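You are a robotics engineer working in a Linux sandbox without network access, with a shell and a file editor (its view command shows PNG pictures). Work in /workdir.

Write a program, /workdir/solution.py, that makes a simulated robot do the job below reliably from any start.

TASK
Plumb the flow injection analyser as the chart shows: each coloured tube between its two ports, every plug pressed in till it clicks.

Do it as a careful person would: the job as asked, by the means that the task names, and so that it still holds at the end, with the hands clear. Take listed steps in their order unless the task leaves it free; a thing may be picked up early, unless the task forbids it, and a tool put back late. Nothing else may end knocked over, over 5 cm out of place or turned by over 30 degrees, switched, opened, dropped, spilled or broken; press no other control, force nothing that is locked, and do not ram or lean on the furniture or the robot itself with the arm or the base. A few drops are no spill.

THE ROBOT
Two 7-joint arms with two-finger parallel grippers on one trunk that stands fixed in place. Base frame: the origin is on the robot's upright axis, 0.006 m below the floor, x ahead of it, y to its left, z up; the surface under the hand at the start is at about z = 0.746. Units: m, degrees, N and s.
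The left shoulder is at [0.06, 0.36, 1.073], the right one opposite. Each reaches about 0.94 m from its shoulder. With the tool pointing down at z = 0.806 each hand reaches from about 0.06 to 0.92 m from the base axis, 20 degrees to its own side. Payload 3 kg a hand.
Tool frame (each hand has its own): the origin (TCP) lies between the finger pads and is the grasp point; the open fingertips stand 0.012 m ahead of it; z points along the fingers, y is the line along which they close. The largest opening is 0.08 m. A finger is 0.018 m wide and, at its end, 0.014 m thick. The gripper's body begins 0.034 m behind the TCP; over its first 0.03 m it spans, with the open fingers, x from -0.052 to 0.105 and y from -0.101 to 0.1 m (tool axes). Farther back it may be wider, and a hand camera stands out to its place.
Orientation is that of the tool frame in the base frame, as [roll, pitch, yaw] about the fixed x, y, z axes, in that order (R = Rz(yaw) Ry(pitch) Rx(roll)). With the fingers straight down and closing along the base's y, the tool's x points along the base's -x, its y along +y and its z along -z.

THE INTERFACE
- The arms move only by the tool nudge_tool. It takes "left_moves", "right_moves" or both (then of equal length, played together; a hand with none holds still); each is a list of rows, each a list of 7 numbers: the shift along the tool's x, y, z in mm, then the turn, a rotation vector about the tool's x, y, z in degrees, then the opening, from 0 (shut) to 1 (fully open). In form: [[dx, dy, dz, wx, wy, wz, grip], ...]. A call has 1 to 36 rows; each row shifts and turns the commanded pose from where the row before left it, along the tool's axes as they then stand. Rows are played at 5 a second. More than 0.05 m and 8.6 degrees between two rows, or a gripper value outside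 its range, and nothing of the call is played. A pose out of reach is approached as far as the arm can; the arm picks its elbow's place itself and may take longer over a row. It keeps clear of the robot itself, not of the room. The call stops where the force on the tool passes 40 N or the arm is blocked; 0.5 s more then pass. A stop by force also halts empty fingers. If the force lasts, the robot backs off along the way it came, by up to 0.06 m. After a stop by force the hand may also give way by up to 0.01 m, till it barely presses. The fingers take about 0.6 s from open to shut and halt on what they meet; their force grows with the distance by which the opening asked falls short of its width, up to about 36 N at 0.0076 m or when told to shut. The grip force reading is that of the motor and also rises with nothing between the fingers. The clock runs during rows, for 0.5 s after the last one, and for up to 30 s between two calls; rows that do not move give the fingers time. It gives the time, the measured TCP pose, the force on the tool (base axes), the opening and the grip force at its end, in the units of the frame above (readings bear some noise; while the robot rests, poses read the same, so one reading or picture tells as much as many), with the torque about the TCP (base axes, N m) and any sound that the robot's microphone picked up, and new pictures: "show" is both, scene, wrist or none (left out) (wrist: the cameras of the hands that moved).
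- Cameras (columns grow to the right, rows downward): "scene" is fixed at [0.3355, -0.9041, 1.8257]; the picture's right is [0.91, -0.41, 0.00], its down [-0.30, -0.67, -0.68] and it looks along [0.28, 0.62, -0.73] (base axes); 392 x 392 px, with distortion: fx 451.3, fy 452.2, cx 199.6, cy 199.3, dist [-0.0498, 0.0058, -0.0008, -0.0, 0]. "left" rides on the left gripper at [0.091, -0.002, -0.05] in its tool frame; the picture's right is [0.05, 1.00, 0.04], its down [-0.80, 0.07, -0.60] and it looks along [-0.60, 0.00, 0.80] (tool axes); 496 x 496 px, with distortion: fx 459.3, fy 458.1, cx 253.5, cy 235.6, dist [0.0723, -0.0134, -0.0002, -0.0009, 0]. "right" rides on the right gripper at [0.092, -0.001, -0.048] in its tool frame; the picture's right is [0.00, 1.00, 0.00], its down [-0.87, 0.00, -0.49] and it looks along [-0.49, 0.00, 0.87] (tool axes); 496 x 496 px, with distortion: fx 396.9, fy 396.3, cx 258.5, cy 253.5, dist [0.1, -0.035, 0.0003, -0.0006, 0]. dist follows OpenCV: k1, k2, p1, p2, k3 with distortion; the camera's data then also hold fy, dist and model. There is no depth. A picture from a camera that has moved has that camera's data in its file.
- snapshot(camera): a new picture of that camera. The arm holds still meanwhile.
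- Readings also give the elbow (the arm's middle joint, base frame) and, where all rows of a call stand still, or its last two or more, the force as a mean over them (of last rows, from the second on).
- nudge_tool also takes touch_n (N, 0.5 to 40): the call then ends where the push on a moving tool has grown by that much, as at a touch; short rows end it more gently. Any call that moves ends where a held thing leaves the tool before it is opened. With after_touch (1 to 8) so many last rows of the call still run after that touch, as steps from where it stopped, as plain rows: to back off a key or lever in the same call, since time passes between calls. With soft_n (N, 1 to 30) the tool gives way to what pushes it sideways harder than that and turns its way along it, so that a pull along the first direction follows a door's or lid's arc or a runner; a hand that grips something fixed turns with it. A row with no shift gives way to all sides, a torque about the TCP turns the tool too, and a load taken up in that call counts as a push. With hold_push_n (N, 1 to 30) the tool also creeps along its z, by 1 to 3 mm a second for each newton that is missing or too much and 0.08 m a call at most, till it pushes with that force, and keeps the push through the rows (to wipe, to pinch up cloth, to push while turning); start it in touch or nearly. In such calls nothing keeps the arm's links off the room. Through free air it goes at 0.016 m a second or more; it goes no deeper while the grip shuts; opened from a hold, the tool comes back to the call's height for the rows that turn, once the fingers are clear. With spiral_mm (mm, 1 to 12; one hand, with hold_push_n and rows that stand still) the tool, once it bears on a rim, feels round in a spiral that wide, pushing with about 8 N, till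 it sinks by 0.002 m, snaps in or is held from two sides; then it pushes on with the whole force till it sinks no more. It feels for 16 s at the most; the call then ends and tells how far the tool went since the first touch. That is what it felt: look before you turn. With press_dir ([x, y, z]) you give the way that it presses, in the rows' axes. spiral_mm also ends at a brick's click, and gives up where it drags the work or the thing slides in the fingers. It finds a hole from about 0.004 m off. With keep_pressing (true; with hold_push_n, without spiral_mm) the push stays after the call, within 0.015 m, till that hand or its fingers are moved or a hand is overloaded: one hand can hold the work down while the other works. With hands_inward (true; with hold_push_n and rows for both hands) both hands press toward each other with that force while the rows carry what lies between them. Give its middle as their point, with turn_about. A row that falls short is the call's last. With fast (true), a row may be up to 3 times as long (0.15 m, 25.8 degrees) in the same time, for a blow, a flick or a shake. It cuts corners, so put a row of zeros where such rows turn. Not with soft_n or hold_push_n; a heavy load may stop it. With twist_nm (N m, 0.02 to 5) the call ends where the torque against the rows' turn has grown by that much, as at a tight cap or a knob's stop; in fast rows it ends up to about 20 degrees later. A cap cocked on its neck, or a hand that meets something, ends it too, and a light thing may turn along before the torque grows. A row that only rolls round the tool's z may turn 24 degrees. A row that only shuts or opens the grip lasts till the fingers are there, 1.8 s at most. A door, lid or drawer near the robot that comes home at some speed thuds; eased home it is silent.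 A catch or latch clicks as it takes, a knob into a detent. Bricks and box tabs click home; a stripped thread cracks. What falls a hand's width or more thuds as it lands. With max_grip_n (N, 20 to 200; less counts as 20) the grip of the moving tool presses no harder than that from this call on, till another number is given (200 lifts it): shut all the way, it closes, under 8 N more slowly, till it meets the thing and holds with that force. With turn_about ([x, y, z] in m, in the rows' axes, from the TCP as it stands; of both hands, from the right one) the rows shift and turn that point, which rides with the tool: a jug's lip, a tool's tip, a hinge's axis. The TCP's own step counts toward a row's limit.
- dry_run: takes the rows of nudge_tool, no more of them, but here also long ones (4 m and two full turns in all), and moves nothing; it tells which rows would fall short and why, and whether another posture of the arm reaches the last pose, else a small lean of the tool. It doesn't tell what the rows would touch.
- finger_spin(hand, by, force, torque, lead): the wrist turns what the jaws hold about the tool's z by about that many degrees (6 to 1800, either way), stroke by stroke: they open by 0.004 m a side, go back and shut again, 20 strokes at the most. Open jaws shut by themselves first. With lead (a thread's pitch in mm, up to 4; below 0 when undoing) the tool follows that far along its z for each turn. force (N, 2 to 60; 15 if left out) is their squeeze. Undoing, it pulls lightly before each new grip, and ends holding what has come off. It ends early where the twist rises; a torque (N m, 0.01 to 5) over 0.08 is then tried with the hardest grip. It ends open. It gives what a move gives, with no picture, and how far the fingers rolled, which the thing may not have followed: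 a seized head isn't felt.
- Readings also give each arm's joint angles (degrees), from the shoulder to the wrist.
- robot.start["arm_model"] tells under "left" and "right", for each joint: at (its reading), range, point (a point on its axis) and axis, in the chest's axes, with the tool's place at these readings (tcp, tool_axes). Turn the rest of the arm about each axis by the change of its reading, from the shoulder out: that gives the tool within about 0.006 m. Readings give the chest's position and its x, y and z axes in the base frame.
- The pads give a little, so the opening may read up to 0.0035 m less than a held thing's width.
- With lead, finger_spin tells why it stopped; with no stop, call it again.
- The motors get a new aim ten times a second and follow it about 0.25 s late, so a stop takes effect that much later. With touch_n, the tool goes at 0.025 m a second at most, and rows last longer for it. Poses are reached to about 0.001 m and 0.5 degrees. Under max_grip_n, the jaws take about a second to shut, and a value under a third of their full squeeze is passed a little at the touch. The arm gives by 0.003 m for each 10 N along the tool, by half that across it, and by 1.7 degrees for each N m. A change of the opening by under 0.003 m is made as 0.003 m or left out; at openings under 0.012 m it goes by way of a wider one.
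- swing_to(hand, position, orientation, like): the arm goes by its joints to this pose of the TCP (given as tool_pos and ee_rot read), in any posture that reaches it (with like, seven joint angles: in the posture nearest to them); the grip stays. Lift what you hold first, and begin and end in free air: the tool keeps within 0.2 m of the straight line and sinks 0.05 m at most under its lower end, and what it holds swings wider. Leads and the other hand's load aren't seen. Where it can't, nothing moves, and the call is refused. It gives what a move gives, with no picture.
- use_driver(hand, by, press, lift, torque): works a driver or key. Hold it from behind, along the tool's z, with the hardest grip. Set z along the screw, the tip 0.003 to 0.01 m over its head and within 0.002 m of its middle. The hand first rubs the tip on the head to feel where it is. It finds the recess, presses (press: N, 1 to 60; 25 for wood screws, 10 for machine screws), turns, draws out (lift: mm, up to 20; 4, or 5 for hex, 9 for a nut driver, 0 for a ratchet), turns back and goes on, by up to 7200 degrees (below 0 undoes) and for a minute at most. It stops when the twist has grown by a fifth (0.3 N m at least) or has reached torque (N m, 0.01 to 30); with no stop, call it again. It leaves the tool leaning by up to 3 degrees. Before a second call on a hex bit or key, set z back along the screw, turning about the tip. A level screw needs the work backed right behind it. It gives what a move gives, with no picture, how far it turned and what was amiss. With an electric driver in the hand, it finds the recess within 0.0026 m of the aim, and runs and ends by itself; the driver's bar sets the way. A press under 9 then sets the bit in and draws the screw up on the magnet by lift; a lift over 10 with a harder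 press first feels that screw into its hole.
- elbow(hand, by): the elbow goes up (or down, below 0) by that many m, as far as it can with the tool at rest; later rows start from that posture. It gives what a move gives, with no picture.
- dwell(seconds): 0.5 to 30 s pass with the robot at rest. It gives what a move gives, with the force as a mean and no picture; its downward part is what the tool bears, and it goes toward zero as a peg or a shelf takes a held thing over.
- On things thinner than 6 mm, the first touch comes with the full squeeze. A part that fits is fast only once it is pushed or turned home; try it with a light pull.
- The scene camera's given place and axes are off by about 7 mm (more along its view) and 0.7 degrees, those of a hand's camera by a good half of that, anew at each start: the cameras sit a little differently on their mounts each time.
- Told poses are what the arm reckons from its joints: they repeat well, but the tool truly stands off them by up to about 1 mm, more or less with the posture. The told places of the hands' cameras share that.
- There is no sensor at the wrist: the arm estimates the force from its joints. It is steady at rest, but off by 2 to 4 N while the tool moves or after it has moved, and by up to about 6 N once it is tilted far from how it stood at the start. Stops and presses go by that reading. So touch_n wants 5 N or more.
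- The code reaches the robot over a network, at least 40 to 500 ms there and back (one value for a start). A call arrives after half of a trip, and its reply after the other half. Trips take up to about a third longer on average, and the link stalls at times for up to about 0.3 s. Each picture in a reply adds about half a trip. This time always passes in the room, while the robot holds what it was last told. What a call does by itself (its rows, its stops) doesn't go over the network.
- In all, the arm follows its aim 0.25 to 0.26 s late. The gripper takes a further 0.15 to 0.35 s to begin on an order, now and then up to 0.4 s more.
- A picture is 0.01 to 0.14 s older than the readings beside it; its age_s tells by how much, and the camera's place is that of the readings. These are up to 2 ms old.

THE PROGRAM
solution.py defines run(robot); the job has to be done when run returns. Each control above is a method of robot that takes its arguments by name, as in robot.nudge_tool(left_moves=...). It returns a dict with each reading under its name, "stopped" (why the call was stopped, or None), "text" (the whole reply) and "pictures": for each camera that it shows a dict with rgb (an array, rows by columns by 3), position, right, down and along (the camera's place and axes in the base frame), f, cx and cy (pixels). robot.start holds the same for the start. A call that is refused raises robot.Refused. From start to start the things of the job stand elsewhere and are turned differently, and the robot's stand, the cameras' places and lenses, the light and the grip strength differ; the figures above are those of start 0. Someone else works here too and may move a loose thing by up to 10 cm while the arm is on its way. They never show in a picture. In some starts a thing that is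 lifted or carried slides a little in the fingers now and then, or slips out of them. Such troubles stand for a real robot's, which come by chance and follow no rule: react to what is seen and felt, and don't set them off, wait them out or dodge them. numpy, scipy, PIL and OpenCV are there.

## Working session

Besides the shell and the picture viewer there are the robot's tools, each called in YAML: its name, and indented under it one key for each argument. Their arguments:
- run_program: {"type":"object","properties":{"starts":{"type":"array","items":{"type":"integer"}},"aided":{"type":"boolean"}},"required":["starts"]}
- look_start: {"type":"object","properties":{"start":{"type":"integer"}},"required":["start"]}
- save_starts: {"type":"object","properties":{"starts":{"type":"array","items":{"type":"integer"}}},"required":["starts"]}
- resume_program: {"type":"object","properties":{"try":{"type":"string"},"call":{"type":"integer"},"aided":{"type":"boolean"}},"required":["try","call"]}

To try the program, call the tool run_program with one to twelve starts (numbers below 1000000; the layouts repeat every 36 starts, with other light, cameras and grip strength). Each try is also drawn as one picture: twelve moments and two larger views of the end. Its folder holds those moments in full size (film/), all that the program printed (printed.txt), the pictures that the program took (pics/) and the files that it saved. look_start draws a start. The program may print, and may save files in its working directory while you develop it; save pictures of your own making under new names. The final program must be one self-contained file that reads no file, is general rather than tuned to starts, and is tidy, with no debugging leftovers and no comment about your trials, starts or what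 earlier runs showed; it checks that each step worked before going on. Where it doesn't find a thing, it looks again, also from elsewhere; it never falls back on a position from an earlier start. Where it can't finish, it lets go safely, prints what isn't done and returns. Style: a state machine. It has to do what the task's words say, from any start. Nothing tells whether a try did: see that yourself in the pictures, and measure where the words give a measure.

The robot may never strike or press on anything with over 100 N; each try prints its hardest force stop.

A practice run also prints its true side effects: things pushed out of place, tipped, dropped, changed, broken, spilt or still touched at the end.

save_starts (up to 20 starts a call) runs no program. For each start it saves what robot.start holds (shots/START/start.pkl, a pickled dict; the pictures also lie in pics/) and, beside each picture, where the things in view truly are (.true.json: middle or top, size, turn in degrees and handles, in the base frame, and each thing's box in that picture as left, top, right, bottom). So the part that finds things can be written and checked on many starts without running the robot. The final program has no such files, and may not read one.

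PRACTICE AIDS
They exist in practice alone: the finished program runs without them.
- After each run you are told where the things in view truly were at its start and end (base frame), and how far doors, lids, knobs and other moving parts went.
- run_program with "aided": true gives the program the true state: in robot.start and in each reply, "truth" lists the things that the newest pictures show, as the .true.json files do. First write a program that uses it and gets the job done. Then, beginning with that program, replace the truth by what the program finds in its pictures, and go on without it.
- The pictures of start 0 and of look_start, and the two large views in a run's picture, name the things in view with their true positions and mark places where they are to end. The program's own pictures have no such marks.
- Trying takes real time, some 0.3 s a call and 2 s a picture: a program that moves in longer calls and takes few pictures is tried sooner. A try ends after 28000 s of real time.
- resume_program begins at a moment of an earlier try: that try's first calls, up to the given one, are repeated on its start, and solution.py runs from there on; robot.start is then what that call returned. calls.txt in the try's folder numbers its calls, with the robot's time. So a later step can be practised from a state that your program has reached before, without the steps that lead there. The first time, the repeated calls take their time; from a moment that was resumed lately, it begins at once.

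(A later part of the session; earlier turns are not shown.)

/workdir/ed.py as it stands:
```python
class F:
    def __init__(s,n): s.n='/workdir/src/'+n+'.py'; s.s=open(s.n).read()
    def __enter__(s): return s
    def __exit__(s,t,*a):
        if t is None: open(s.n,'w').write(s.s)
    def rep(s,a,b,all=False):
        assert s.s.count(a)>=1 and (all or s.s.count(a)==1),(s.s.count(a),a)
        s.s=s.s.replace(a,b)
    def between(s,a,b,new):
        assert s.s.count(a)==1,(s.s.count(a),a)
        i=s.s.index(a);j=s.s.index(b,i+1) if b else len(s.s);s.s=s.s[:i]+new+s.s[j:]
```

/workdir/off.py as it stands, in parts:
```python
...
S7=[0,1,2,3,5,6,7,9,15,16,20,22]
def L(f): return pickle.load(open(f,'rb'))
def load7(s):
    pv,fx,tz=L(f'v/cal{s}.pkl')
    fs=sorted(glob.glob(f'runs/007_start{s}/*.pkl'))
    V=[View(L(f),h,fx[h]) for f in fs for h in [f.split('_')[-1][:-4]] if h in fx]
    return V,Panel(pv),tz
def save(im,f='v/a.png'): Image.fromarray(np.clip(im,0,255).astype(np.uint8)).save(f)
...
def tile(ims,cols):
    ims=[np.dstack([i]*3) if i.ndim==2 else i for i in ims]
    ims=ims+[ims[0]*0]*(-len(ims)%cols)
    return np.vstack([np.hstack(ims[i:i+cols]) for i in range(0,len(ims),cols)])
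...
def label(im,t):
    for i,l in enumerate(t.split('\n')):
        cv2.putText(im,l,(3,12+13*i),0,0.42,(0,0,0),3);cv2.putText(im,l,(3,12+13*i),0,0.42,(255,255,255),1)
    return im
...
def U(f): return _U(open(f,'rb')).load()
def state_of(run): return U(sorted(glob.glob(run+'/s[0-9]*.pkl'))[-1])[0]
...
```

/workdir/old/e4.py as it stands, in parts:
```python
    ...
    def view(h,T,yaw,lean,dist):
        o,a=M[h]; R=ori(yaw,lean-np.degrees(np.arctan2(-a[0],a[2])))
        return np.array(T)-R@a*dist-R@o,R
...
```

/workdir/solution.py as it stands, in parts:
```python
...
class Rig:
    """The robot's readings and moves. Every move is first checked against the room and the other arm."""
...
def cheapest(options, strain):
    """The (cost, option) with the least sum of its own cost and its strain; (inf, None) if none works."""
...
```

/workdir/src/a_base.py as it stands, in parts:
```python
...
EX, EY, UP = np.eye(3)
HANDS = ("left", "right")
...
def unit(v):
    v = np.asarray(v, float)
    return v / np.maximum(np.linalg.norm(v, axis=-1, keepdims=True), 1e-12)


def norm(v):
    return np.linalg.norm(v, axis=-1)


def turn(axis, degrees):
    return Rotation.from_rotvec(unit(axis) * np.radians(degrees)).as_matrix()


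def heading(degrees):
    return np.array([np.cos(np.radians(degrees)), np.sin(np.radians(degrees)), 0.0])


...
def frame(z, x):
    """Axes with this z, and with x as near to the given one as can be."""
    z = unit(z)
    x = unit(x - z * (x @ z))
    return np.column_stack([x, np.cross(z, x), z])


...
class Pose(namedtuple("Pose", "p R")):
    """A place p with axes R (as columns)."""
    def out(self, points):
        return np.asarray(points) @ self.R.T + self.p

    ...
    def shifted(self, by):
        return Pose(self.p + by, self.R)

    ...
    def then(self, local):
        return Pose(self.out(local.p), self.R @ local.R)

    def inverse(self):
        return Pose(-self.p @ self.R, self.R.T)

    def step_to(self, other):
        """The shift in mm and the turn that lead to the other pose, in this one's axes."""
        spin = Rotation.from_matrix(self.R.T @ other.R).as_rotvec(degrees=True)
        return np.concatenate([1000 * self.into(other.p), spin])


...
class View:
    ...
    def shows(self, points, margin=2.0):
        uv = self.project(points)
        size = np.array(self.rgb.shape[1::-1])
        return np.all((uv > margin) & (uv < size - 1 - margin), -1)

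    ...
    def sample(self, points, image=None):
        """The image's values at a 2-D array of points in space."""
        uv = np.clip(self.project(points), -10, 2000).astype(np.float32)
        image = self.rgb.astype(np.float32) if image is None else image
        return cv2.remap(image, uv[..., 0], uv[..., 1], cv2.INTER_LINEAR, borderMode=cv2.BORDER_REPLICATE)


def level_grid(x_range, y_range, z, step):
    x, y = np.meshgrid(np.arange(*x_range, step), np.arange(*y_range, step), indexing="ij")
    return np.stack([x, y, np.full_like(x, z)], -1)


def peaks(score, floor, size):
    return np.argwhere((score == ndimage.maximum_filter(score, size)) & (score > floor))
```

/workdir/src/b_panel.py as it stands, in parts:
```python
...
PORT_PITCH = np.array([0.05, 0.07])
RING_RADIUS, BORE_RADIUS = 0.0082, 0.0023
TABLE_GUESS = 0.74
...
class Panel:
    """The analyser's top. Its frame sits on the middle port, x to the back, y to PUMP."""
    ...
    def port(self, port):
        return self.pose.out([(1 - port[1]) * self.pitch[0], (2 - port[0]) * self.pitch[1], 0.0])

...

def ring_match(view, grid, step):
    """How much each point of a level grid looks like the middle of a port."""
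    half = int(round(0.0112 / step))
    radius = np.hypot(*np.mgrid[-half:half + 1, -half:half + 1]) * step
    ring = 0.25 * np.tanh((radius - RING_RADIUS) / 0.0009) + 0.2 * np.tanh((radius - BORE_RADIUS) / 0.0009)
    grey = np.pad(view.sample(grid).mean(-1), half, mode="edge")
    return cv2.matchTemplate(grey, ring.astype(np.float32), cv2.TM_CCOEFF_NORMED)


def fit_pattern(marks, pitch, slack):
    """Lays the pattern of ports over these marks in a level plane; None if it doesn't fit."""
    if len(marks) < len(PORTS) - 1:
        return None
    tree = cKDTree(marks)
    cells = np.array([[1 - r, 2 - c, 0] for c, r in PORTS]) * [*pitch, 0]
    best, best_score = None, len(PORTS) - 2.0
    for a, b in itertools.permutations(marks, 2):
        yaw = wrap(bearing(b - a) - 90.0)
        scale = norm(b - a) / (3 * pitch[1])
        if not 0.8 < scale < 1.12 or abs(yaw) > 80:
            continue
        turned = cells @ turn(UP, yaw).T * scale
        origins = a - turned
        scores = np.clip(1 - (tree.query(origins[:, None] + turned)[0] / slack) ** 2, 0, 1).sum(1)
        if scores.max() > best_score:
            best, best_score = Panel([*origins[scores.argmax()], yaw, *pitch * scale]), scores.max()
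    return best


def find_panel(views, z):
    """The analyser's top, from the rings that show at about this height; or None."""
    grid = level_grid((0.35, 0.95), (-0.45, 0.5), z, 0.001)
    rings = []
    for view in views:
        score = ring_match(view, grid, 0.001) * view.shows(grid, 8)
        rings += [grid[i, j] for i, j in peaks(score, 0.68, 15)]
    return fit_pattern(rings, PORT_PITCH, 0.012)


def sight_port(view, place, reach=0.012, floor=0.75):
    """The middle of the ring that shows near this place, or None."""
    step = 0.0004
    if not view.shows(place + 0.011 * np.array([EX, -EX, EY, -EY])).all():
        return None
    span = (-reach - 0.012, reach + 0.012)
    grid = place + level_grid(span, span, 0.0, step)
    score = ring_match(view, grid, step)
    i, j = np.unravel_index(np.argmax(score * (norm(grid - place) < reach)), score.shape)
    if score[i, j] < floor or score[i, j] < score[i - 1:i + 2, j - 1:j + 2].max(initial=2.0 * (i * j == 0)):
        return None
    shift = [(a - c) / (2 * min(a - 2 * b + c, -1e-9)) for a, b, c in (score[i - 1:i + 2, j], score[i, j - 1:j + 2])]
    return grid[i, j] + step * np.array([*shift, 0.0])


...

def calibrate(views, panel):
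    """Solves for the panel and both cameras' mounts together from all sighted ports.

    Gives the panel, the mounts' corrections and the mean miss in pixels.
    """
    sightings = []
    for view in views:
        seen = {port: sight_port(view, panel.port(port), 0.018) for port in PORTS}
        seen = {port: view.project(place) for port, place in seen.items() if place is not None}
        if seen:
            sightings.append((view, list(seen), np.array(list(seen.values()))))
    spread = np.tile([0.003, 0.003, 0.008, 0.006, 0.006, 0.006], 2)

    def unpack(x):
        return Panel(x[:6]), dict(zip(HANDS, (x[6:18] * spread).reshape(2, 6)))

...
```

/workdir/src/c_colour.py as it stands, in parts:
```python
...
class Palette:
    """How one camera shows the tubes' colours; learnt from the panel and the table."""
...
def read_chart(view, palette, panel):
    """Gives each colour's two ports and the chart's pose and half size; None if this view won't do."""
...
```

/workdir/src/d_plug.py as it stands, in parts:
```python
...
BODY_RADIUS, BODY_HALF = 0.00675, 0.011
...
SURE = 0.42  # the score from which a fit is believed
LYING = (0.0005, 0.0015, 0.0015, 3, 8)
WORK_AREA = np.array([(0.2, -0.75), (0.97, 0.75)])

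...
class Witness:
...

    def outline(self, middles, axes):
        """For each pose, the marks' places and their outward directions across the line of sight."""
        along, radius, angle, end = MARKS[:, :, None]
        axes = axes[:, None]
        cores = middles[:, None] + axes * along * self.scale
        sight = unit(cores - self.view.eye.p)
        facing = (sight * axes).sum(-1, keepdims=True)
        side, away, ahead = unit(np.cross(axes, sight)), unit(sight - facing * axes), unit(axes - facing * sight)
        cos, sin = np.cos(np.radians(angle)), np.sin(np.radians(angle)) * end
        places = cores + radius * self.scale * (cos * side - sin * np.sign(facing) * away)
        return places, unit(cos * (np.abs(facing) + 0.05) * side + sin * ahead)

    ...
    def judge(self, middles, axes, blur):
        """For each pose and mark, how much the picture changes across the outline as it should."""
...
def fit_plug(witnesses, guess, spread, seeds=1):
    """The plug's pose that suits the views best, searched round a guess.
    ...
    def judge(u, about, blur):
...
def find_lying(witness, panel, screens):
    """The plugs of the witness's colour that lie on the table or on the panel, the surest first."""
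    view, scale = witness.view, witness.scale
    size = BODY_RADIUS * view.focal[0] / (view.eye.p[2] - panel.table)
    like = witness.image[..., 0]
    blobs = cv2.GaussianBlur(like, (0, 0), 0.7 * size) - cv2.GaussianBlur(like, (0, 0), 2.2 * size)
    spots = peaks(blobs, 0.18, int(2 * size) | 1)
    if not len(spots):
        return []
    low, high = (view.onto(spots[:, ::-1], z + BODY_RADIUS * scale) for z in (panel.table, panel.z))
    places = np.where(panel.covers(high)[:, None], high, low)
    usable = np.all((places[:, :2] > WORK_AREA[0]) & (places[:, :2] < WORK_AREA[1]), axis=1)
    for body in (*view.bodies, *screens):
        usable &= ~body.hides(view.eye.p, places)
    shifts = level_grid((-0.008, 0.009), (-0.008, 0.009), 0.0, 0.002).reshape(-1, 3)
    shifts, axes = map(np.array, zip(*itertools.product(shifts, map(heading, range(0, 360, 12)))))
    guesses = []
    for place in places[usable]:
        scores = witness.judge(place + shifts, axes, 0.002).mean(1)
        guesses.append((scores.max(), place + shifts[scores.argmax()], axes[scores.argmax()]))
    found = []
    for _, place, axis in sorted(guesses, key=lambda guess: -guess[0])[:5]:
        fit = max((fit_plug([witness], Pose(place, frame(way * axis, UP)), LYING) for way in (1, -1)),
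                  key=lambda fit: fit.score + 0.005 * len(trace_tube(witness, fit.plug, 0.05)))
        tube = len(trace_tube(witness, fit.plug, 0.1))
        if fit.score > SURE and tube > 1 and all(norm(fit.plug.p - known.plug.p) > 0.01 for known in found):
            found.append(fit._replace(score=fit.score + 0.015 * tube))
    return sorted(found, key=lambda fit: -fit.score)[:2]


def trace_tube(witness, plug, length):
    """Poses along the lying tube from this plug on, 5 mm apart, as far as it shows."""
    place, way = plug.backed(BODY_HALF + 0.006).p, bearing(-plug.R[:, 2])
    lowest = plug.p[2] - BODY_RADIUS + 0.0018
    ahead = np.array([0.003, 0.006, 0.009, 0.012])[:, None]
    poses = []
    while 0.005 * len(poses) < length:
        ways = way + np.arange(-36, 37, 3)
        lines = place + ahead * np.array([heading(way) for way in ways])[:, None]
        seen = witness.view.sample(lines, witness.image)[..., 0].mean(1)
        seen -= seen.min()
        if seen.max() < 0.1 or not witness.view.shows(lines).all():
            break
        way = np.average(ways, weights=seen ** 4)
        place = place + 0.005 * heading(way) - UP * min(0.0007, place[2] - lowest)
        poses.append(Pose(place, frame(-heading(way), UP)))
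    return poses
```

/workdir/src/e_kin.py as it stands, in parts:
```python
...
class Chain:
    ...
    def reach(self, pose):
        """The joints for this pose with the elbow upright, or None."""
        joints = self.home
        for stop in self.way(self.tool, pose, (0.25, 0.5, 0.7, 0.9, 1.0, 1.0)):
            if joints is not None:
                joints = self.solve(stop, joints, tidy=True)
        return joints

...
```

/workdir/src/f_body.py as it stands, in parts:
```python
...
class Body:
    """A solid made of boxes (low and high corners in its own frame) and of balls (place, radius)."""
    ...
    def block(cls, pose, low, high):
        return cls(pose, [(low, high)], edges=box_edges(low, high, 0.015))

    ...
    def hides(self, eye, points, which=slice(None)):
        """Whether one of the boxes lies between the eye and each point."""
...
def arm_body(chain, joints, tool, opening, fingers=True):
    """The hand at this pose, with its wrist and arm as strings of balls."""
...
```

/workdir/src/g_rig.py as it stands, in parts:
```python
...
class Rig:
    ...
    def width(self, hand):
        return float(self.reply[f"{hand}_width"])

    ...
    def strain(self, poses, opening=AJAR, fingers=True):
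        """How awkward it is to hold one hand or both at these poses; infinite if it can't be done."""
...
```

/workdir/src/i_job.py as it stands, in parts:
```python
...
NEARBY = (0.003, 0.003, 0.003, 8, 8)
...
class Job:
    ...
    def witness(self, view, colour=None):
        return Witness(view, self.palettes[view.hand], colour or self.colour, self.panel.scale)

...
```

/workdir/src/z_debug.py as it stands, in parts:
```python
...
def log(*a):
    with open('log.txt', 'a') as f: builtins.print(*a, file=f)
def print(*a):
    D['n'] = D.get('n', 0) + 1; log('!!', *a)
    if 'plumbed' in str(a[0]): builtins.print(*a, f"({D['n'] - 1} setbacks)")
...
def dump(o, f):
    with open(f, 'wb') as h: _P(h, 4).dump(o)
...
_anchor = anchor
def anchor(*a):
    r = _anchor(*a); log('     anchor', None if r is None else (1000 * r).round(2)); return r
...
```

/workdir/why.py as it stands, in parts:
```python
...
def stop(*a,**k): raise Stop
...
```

```bash
cd /workdir && python - <<'E'
from ed import F
with F('g_rig') as f:
    f.rep('''            if any(np.abs(self.pose(hand).step_to(pose)).max() > 3 or self.asked[hand] > self.width(hand) + 0.004
                   for hand, pose in stop.items()):''','''            if any(np.abs(self.pose(hand).step_to(pose)).max() > 3 for hand, pose in stop.items()):''')
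    f.rep('''        self.chance = np.random.default_rng(0)
''','''        self.chance, self.whim = np.random.default_rng(0), 0.0
''')
    f.rep('''    def paths(self''','''    def cheapest(self, options, strain):
        """The (cost, option) with the least sum of its own cost and its strain; (inf, None) if none works.

        After a setback some whim is added to the costs, so that a step is not tried twice in the same way.
        """
        best = (np.inf, None)
        options = [(cost + self.whim * self.chance.random(), option) for cost, option in options]
        for cost, option in sorted(options, key=lambda pair: pair[0]):
            if cost >= best[0] - 0.2:
                break
            best = min(best, (cost + strain(option), option), key=lambda pair: pair[0])
        return best

    def paths(self''')
E
python - <<'E'
from off import *
for run in sorted(glob.glob('runs/01[01]*')+glob.glob('runs/00[89]*')):
    first={};out=[]
    pk={}
    for l in open(run+'/log.txt'):
        if l.startswith('==') and ' pick ' in l: pk.setdefault(l.split()[1],int(l.split()[5]))
    names=set()
    for f in sorted(glob.glob(run+'/v*.pkl')):
        v=U(f)
        for t in getattr(v,'truth',None) or []:
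            names.add(t['name'])
            if 'plug' in t['name'] or 'centre' not in t: continue
            c=np.array(t['centre']);k=t['name']
            if k not in first: first[k]=c
            elif first[k] is not None and norm(c-first[k])>.008: out.append(f"{k}@{v.n}(pk{pk.get(k.split()[0])}) {norm(c-first[k])*1000:.0f}");first[k]=None
    print(run,out)
print(names)
# ring profile
for s,n,p in((0,531,(4,0)),(0,675,(4,1)),(15,355,(1,2)),(15,933,(3,0)),(7,50,(1,0))):
    P=state_of(f'runs/011_start{s}')['panel'];v=U(f'runs/011_start{s}/v{n:04d}.pkl');c=sight_port(v,P.port(p))
    r=np.arange(0,.0115,.0005);g=c+r[:,None,None]*np.array([heading(a) for a in range(0,360,10)])*P.scale
    pr=np.median(v.sample(g).mean(-1),1);print(s,round(P.scale,2),(100*pr/pr[-2]).round().astype(int))
E
```

```text
runs/008_start0 []
runs/009_start0 []
runs/010_start15 ['blue tube@29(pk17) 615']
runs/011_start0 ['blue tube@32(pk20) 566', 'yellow tube@111(pk100) 533', 'red tube@194(pk181) 598', 'green tube@274(pk262) 378', 'orange tube@343(pk331) 521', 'purple tube@465(pk452) 618']
runs/011_start15 ['blue tube@32(pk20) 615', 'yellow tube@112(pk101) 454', 'red tube@181(pk169) 486', 'green tube@278(pk266) 495', 'orange tube@496(pk484) 561', 'purple tube@629(pk587) 418']
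runs/011_start20 ['blue tube@32(pk20) 670', 'yellow tube@155(pk143) 549', 'red tube@238(pk226) 537', 'green tube@336(pk324) 366', 'orange tube@482(pk470) 738', 'purple tube@615(pk604) 549']
runs/011_start22 ['blue tube@33(pk20) 653', 'yellow tube@163(pk150) 561', 'red tube@350(pk337) 653']
runs/011_start3 ['blue tube@32(pk20) 554', 'yellow tube@173(pk161) 427', 'red tube@246(pk235) 494', 'green tube@320(pk308) 411', 'orange tube@402(pk389) 525', 'purple tube@559(pk521) 579']
runs/011_start7 ['blue tube@32(pk20) 502', 'yellow tube@205(pk193) 455', 'red tube@294(pk282) 581', 'green tube@406(pk395) 482', 'orange tube@614(pk602) 503', 'purple tube@845(pk833) 630']
{'flow injection analyser', 'orange tube', 'green tube', 'black tube', 'orange luer plug', 'black luer plug', 'flow path chart', 'blue luer plug', 'blue tube', 'yellow tube', 'red tube', 'red luer plug', 'green luer plug', 'yellow luer plug', 'purple tube', 'purple luer plug'}
0 0.98 [ 24  23  24  24  23  38  72  69  69  69  69  68  68  69  68  68  68  68  81  99 101 100 100]
0 0.98 [ 22  21  22  23  24  48  61  64  65  66  67  67  67  67  66  67  67  67  78  96 101 100 100]
15 0.92 [ 19  19  19  18  19  42  74  65  64  63  63  63  63  63  63  63  63  63  80 100 100 100 100]
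15 0.92 [ 18  19  19  19  17  40  82  66  64  64  65  65  65  65  65  65  65  65  80 101 100 100 100]
7 0.96 [ 20  21  21  21  25  49  69  68  65  65  65  65  65  65  65  65  65  67  81  92  99 100 100]
```

```bash
cd /workdir && cat > t_ob.py <<'E'
from off import *
ims=[]
for s in S7:
    V,P,tz=load7(s)
    v=[v for v in V[:2] if v.hand=='left'][0]
    g=level_grid((0.7,1.2),(0.0,0.7),P.table,0.002)[::-1,::-1]
    im=(v.sample(g)*v.shows(g)[...,None]).astype(np.uint8)
    ims.append(label(np.ascontiguousarray(im),str(s)))
save(tile(ims,4))
E
sed -i 's/^def hands_of.*$//' off.py; python t_ob.py
```

```text
(no output)
```

View /workdir/v/a.png

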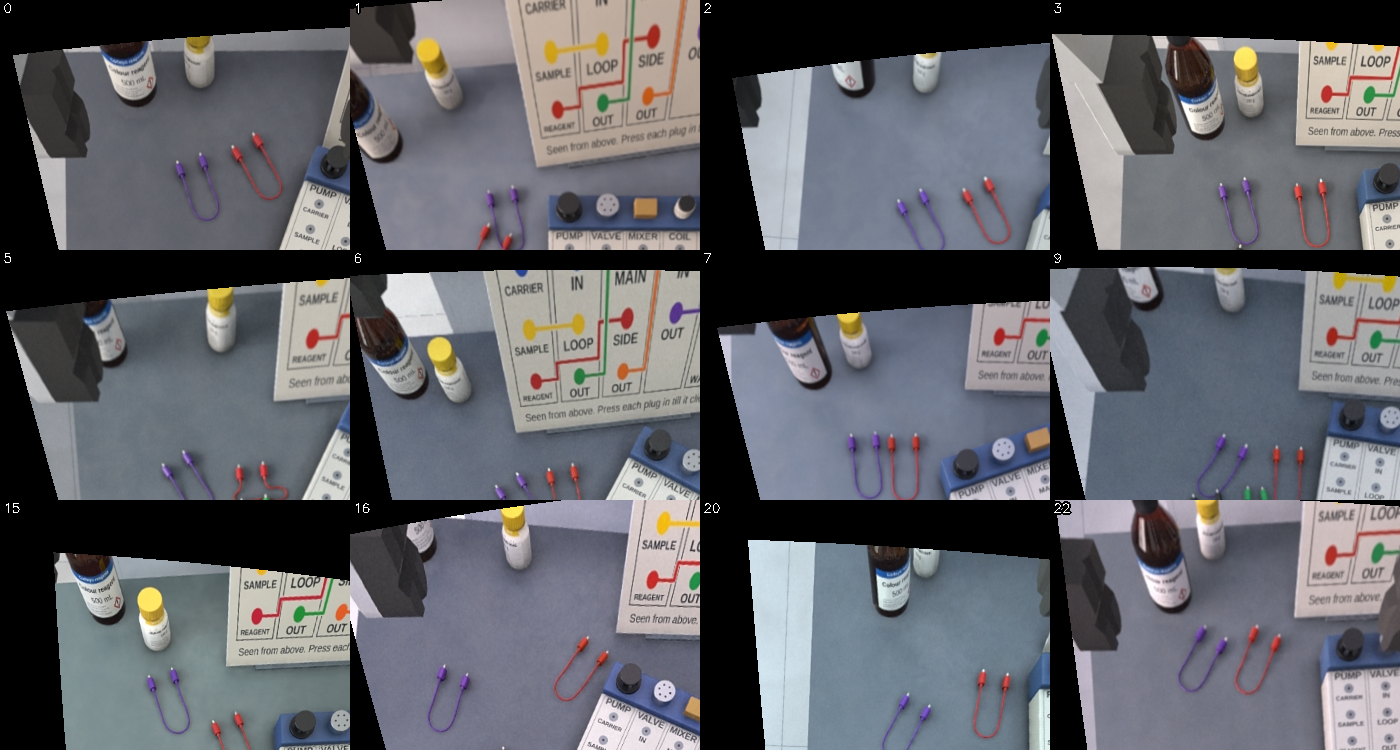

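```bash
cd /workdir && python - <<'E'
from ed import F
with F('b_panel') as f:
    f.rep('RING_RADIUS, BORE_RADIUS = 0.0082, 0.0023','RING_RADIUS, BORE_RADIUS = 0.009, 0.0025')
    f.between('def ring_match','def fit_pattern','''def ring_match(view, grid, step, scale):
    """How much each point of a level grid looks like the middle of a port."""
    half = int(round(0.0112 / step))
    radius = np.hypot(*np.mgrid[-half:half + 1, -half:half + 1]) * step / scale
    ring = 0.2 * np.tanh((radius - RING_RADIUS) / 0.0007) + 0.22 * np.tanh((radius - BORE_RADIUS) / 0.0007)
    grey = np.pad(view.sample(grid).mean(-1), half, mode="edge")
    return cv2.matchTemplate(grey, ring.astype(np.float32), cv2.TM_CCOEFF_NORMED)


def find_rings(view, grid, scale):
    """The places on this level grid, of 1 mm steps, at which a ring shows."""
    return [grid[i, j] for i, j in peaks(ring_match(view, grid, 0.001, scale) * view.shows(grid, 8), 0.68, 15)]


''')
    f.between('    rings = []\n    for view in views:\n        score = ring_match','def sight_port','''    return fit_pattern([ring for view in views for ring in find_rings(view, grid, 0.95)], PORT_PITCH, 0.012)


''')
    f.rep('def sight_port(view, place, reach=0.012, floor=0.75):','def sight_port(view, place, scale, reach=0.004, floor=0.85):')
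    f.rep('    score = ring_match(view, grid, step)\n    i, j','    score = ring_match(view, grid, step, scale)\n    i, j')
    f.between('def anchor(','def calibrate','''def track(view, panel, ports):
    """The panel as it now stands, judged by these free ports; the same one unless it has clearly moved."""
    grid = panel.pose.out(level_grid((-0.17, 0.17), (-0.26, 0.26), 0.0, 0.001))
    rings = [sight_port(view, ring, panel.scale) for ring in find_rings(view, grid, panel.scale)]
    rings = np.reshape([ring for ring in rings if ring is not None], (-1, 3))
    places = np.reshape([panel.port(port) for port in ports], (-1, 3))

    def matches(shift):
        return np.nonzero(cdist(rings, places + shift) < 0.009)

    shifts = [np.zeros(3), *(rings[:, None] - places).reshape(-1, 3)]
    seen, known = matches(max(shifts, key=lambda shift: len(matches(shift)[0]) - min(norm(shift) / 0.02, 1.5)))
    now, was = rings[seen], places[known]
    if norm(now - was).max(initial=0.0) < 0.0015:
        return panel
    a, b = was - was.mean(0), now - now.mean(0)
    turned = np.degrees(np.cross(a, b)[:, 2].sum() / (np.sum(a * a) + 0.02 ** 2))
    middle = now.mean(0) + turn(UP, turned) @ (panel.pose.p - was.mean(0))
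    return Panel([*middle, panel.yaw + turned, *panel.pitch])


def anchor(view, panel, ports):
    """Shifts a view so that the first of these ports that it shows lies where it belongs; False if none shows."""
    for port in ports:
        sighted = sight_port(view, panel.port(port), panel.scale)
        if sighted is not None:
            view.eye = view.eye.shifted(panel.port(port) - sighted)
            return True
    return False


''')
    f.rep('sight_port(view, panel.port(port), 0.018)','sight_port(view, panel.port(port), panel.scale, 0.018, 0.75)')
with F('d_plug') as f:
    f.rep('''    def outline(self, middles''','''    def blobs(self, distance):
        """A picture that is bright where there is a patch of the colour as thick as a plug this far away."""
        size = BODY_RADIUS * self.view.focal[0] / distance
        like = self.image[..., 0]
        return cv2.GaussianBlur(like, (0, 0), 0.7 * size) - cv2.GaussianBlur(like, (0, 0), 2.2 * size)

    def outline(self, middles''')
    f.between('    size = BODY_RADIUS * view.focal[0] / (view','    if not len(spots)','''    spots = peaks(witness.blobs(view.eye.p[2] - panel.table), 0.18, 11)
''')
    f.rep('''def trace_tube(''','''def find_hanging(witnesses, holder):
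    """The plug, lying any way, that these views show in the air under the holder's fingers; or None."""
    rng = np.random.default_rng(0)
    layers = [level_grid((-0.12, 0.12), (-0.12, 0.12), z, 0.004) for z in np.arange(-0.24, -0.03, 0.004)]
    grid = holder + np.array(layers)
    flat = grid.reshape(len(grid), -1, 3)
    likely = np.min([witness.view.sample(flat, witness.blobs(norm(holder - 0.16 * UP - witness.view.eye.p)))
                     * witness.view.shows(flat) for witness in witnesses], axis=0).reshape(grid.shape[:3])
    guesses = []
    for spot in sorted(map(tuple, peaks(likely, 0.1, 5)), key=lambda spot: -likely[spot])[:20]:
        places, axes = grid[spot] + 0.003 * rng.normal(size=(2500, 3)), unit(rng.normal(size=(2500, 3)) - 0.5 * UP)
        scores = sum(witness.judge(places, axes, 0.0025).mean(1) for witness in witnesses)
        guesses.append((scores.max(), places[scores.argmax()], axes[scores.argmax()]))
    fits = [fit_plug(witnesses, Pose(place, frame(way * axis, EX)), NEARBY)
            for _, place, axis in sorted(guesses, key=lambda guess: -guess[0])[:4] for way in (1, -1)]
    return max((fit for fit in fits if fit.score > SURE), key=lambda fit: fit.score - 3 * fit.plug.p[2], default=None)


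def trace_tube(''')
    f.rep('''LYING = (0.0005, 0.0015, 0.0015, 3, 8)
''','''LYING, NEARBY = (0.0005, 0.0015, 0.0015, 3, 8), (0.003, 0.003, 0.003, 12, 12)
''')
E
cat > src/h_plan.py <<'E'
# ---------------------------------------------------------------- the room

BACK_OF_TABLE, BOTTLE_HEIGHT = 0.85, 0.21


def analyser_parts(panel):
    parts = {
        "housing": [(-0.085, -0.18, -0.046), (0.085, 0.18, -0.004)],
        "bar": [(0.085, -0.18, -0.046), (0.145, 0.18, 0.009)],
        "modules": [(0.095, -0.17, 0.0), (0.14, 0.165, 0.036)],
        "pump": [(0.096, 0.12, 0.0), (0.137, 0.161, 0.044)],
    }
    return {name: Body.block(panel.pose, *panel.scale * np.array(box)) for name, box in parts.items()}


def find_standing(view, table, known):
    """A wall in front of the unknown things, such as bottles, that this view shows at the back of the table."""
    grid = level_grid((BACK_OF_TABLE, 1.12), (-0.8, 0.8), table, 0.004)
    broad = np.log(cv2.medianBlur(view.sample(grid).astype(np.uint8), 9) + np.float32(12))
    edges = ndimage.morphological_gradient(broad, (4, 4, 1)).max(-1) > 0.22
    unseen = ~view.shows(grid)
    for body in (*view.bodies, *known):
        unseen |= body.hides(view.eye.p, grid.reshape(-1, 3)).reshape(unseen.shape)
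    edges &= ~ndimage.maximum_filter(unseen, 9)
    patches = ndimage.label(edges)[0]
    edges &= np.bincount(patches.ravel())[patches] > 25
    strips = zip(np.array_split(grid, 80, axis=1), np.array_split(edges, 80, axis=1))
    boxes = [(strip[there].min(0) - [0.008, 0.012, 0], strip[there].max(0) + [0.08, 0.012, BOTTLE_HEIGHT])
             for strip, there in strips if there.any()]
    return Body(Pose(np.zeros(3), np.eye(3)), boxes, edges=boxes)


E
sed -n '/grips and plans/,$p' old/src_011/h_plan.py >> src/h_plan.py
cat > t_ob.py <<'E'
from off import *
ims=[];out={}
for s in S7:
    V,P,tz=load7(s)
    pal={h:Palette([v for v in V if v.hand==h and v not in V[2:4]],P) for h in HANDS}
    ch=next(c for v in V[2:4] for c in [read_chart(v,pal[v.hand],P)] if c)
    known=[*analyser_parts(P).values(),Body.block(ch[1],-ch[2]-.01,ch[2]+.01)]
    v=[v for v in V[:2] if v.hand=='left'][0]
    class R: start=L(f'shots/{s}/start.pkl')
    c=Rig(R).chains['left'];tool=v.told.then(c.camera.inverse());v.bodies=[arm_body(c,c.reach(tool),tool,.08)]
    t=time.time();B=find_standing(v,P.table,known);t=time.time()-t
    out[s]=(tuple(ch[1]),ch[2],B.boxes)
    g=level_grid((0.7,1.2),(0.0,0.7),P.table,0.002)[::-1,::-1]
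    im=np.ascontiguousarray((v.sample(g)*v.shows(g)[...,None]).astype(np.uint8))
    for lo,hi in B.boxes: cv2.rectangle(im,(int((.7-hi[1])/.002),int((1.2-lo[0])/.002)),(int((.7-lo[1])/.002),int((1.2-lo[0])/.002)-1),(0,255,0),1)
    ims.append(label(im,f'{s} {t:.1f}s'))
save(tile(ims,4));pickle.dump(out,open('v/rooms.pkl','wb'))
E
python t_ob.py
```

```text
Traceback (most recent call last):
  File "/workdir/t_ob.py", line 6, in <module>
    ch=next(c for v in V[2:4] for c in [read_chart(v,pal[v.hand],P)] if c)
StopIteration
```

View /workdir/v/a.png

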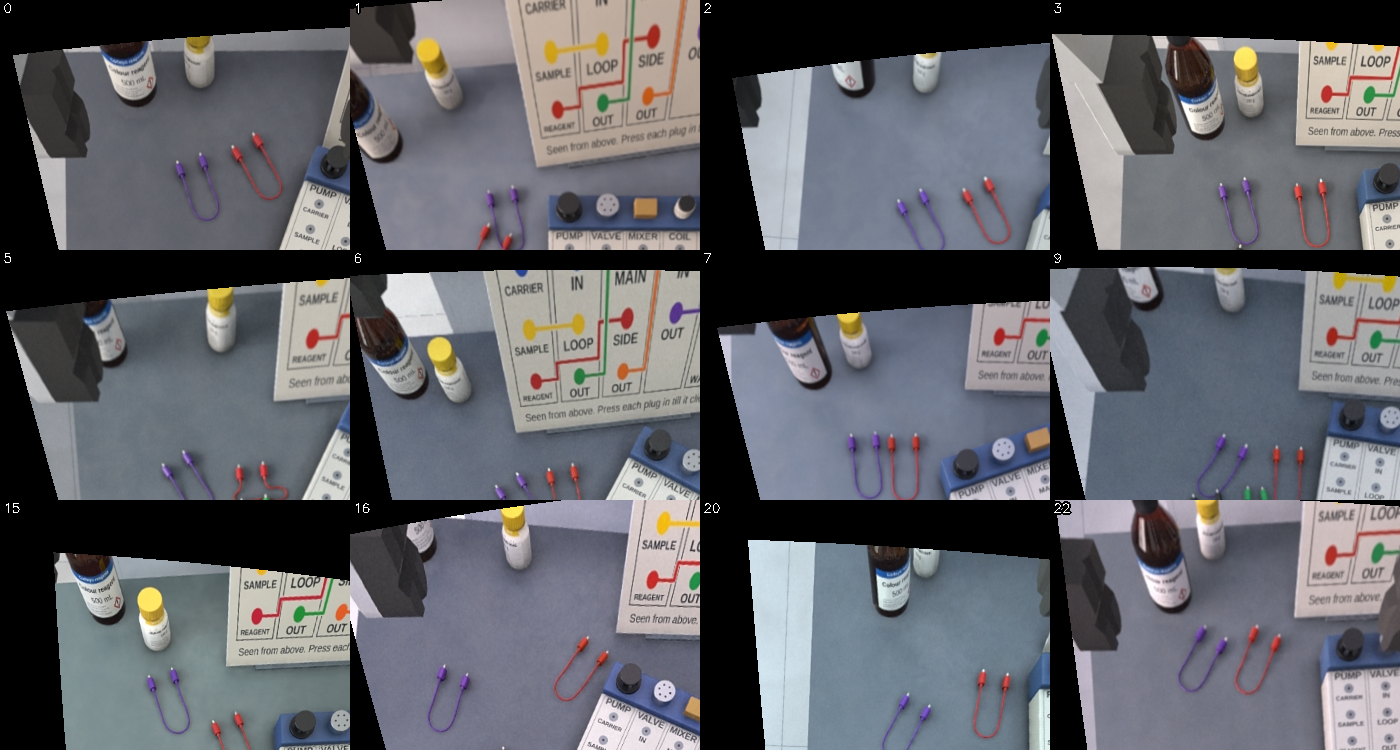

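```bash
cd /workdir && sed -i 's/    ch=next(c for v in V\[2:4\] for c in \[read_chart(v,pal\[v.hand\],P)\] if c)/    cs=[read_chart(v,pal[v.hand],P) for v in V[2:4]];print(s,[c and c[1].p.round(3) for c in cs]);ch=cs[0] or cs[1]\n    if not ch: ims+=[cv2.resize(np.hstack([v.rgb for v in V[2:4]]),(350,250))];continue/' t_ob.py && python t_ob.py
```

```text
0 [None, array([ 0.959, -0.163,  0.888])]
1 [array([0.959, 0.126, 0.875]), None]
2 [None, None]
3 [array([0.965, 0.007, 0.862]), array([0.965, 0.007, 0.863])]
5 [array([ 0.985, -0.065,  0.88 ]), array([ 0.985, -0.067,  0.88 ])]
6 [array([0.92 , 0.17 , 0.863]), None]
7 [array([ 0.974, -0.029,  0.87 ]), array([ 0.975, -0.03 ,  0.87 ])]
9 [array([ 0.965, -0.006,  0.875]), array([ 0.966, -0.006,  0.875])]
15 [array([0.937, 0.053, 0.86 ]), array([0.938, 0.053, 0.86 ])]
16 [array([ 0.99 , -0.034,  0.859]), array([ 0.991, -0.035,  0.859])]
20 [None, array([ 0.953, -0.181,  0.875])]
22 [array([1.04 , 0.001, 0.869]), array([ 1.041, -0.001,  0.868])]
```

View /workdir/v/a.png

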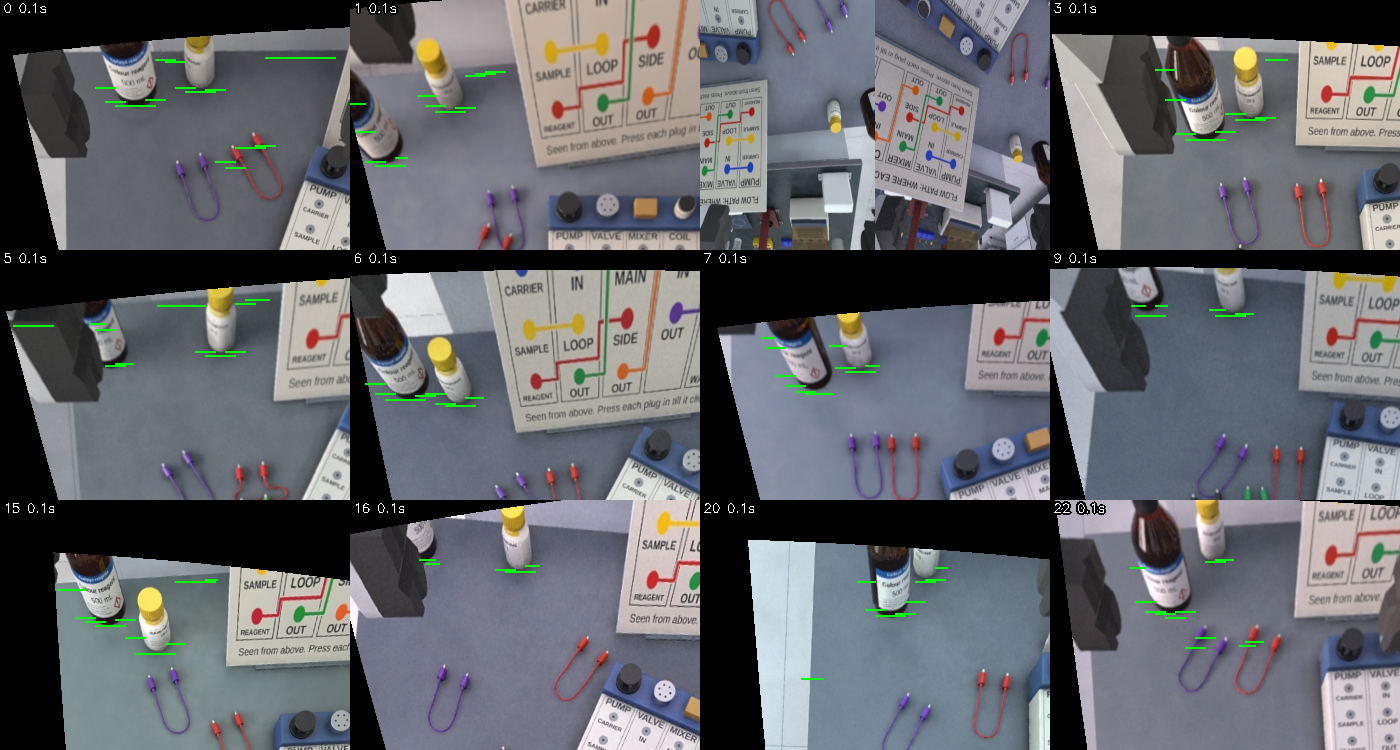

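```bash
cd /workdir && sed -i 's/astype(np.uint8), 9)/astype(np.uint8), 13)/; s/\[patches\] > 25/[patches] > 45/; s/- \[0.008, 0.012, 0\]/- [0.012, 0.012, 0]/' src/h_plan.py && python t_ob.py >/dev/null
```

```text
(no output)
```

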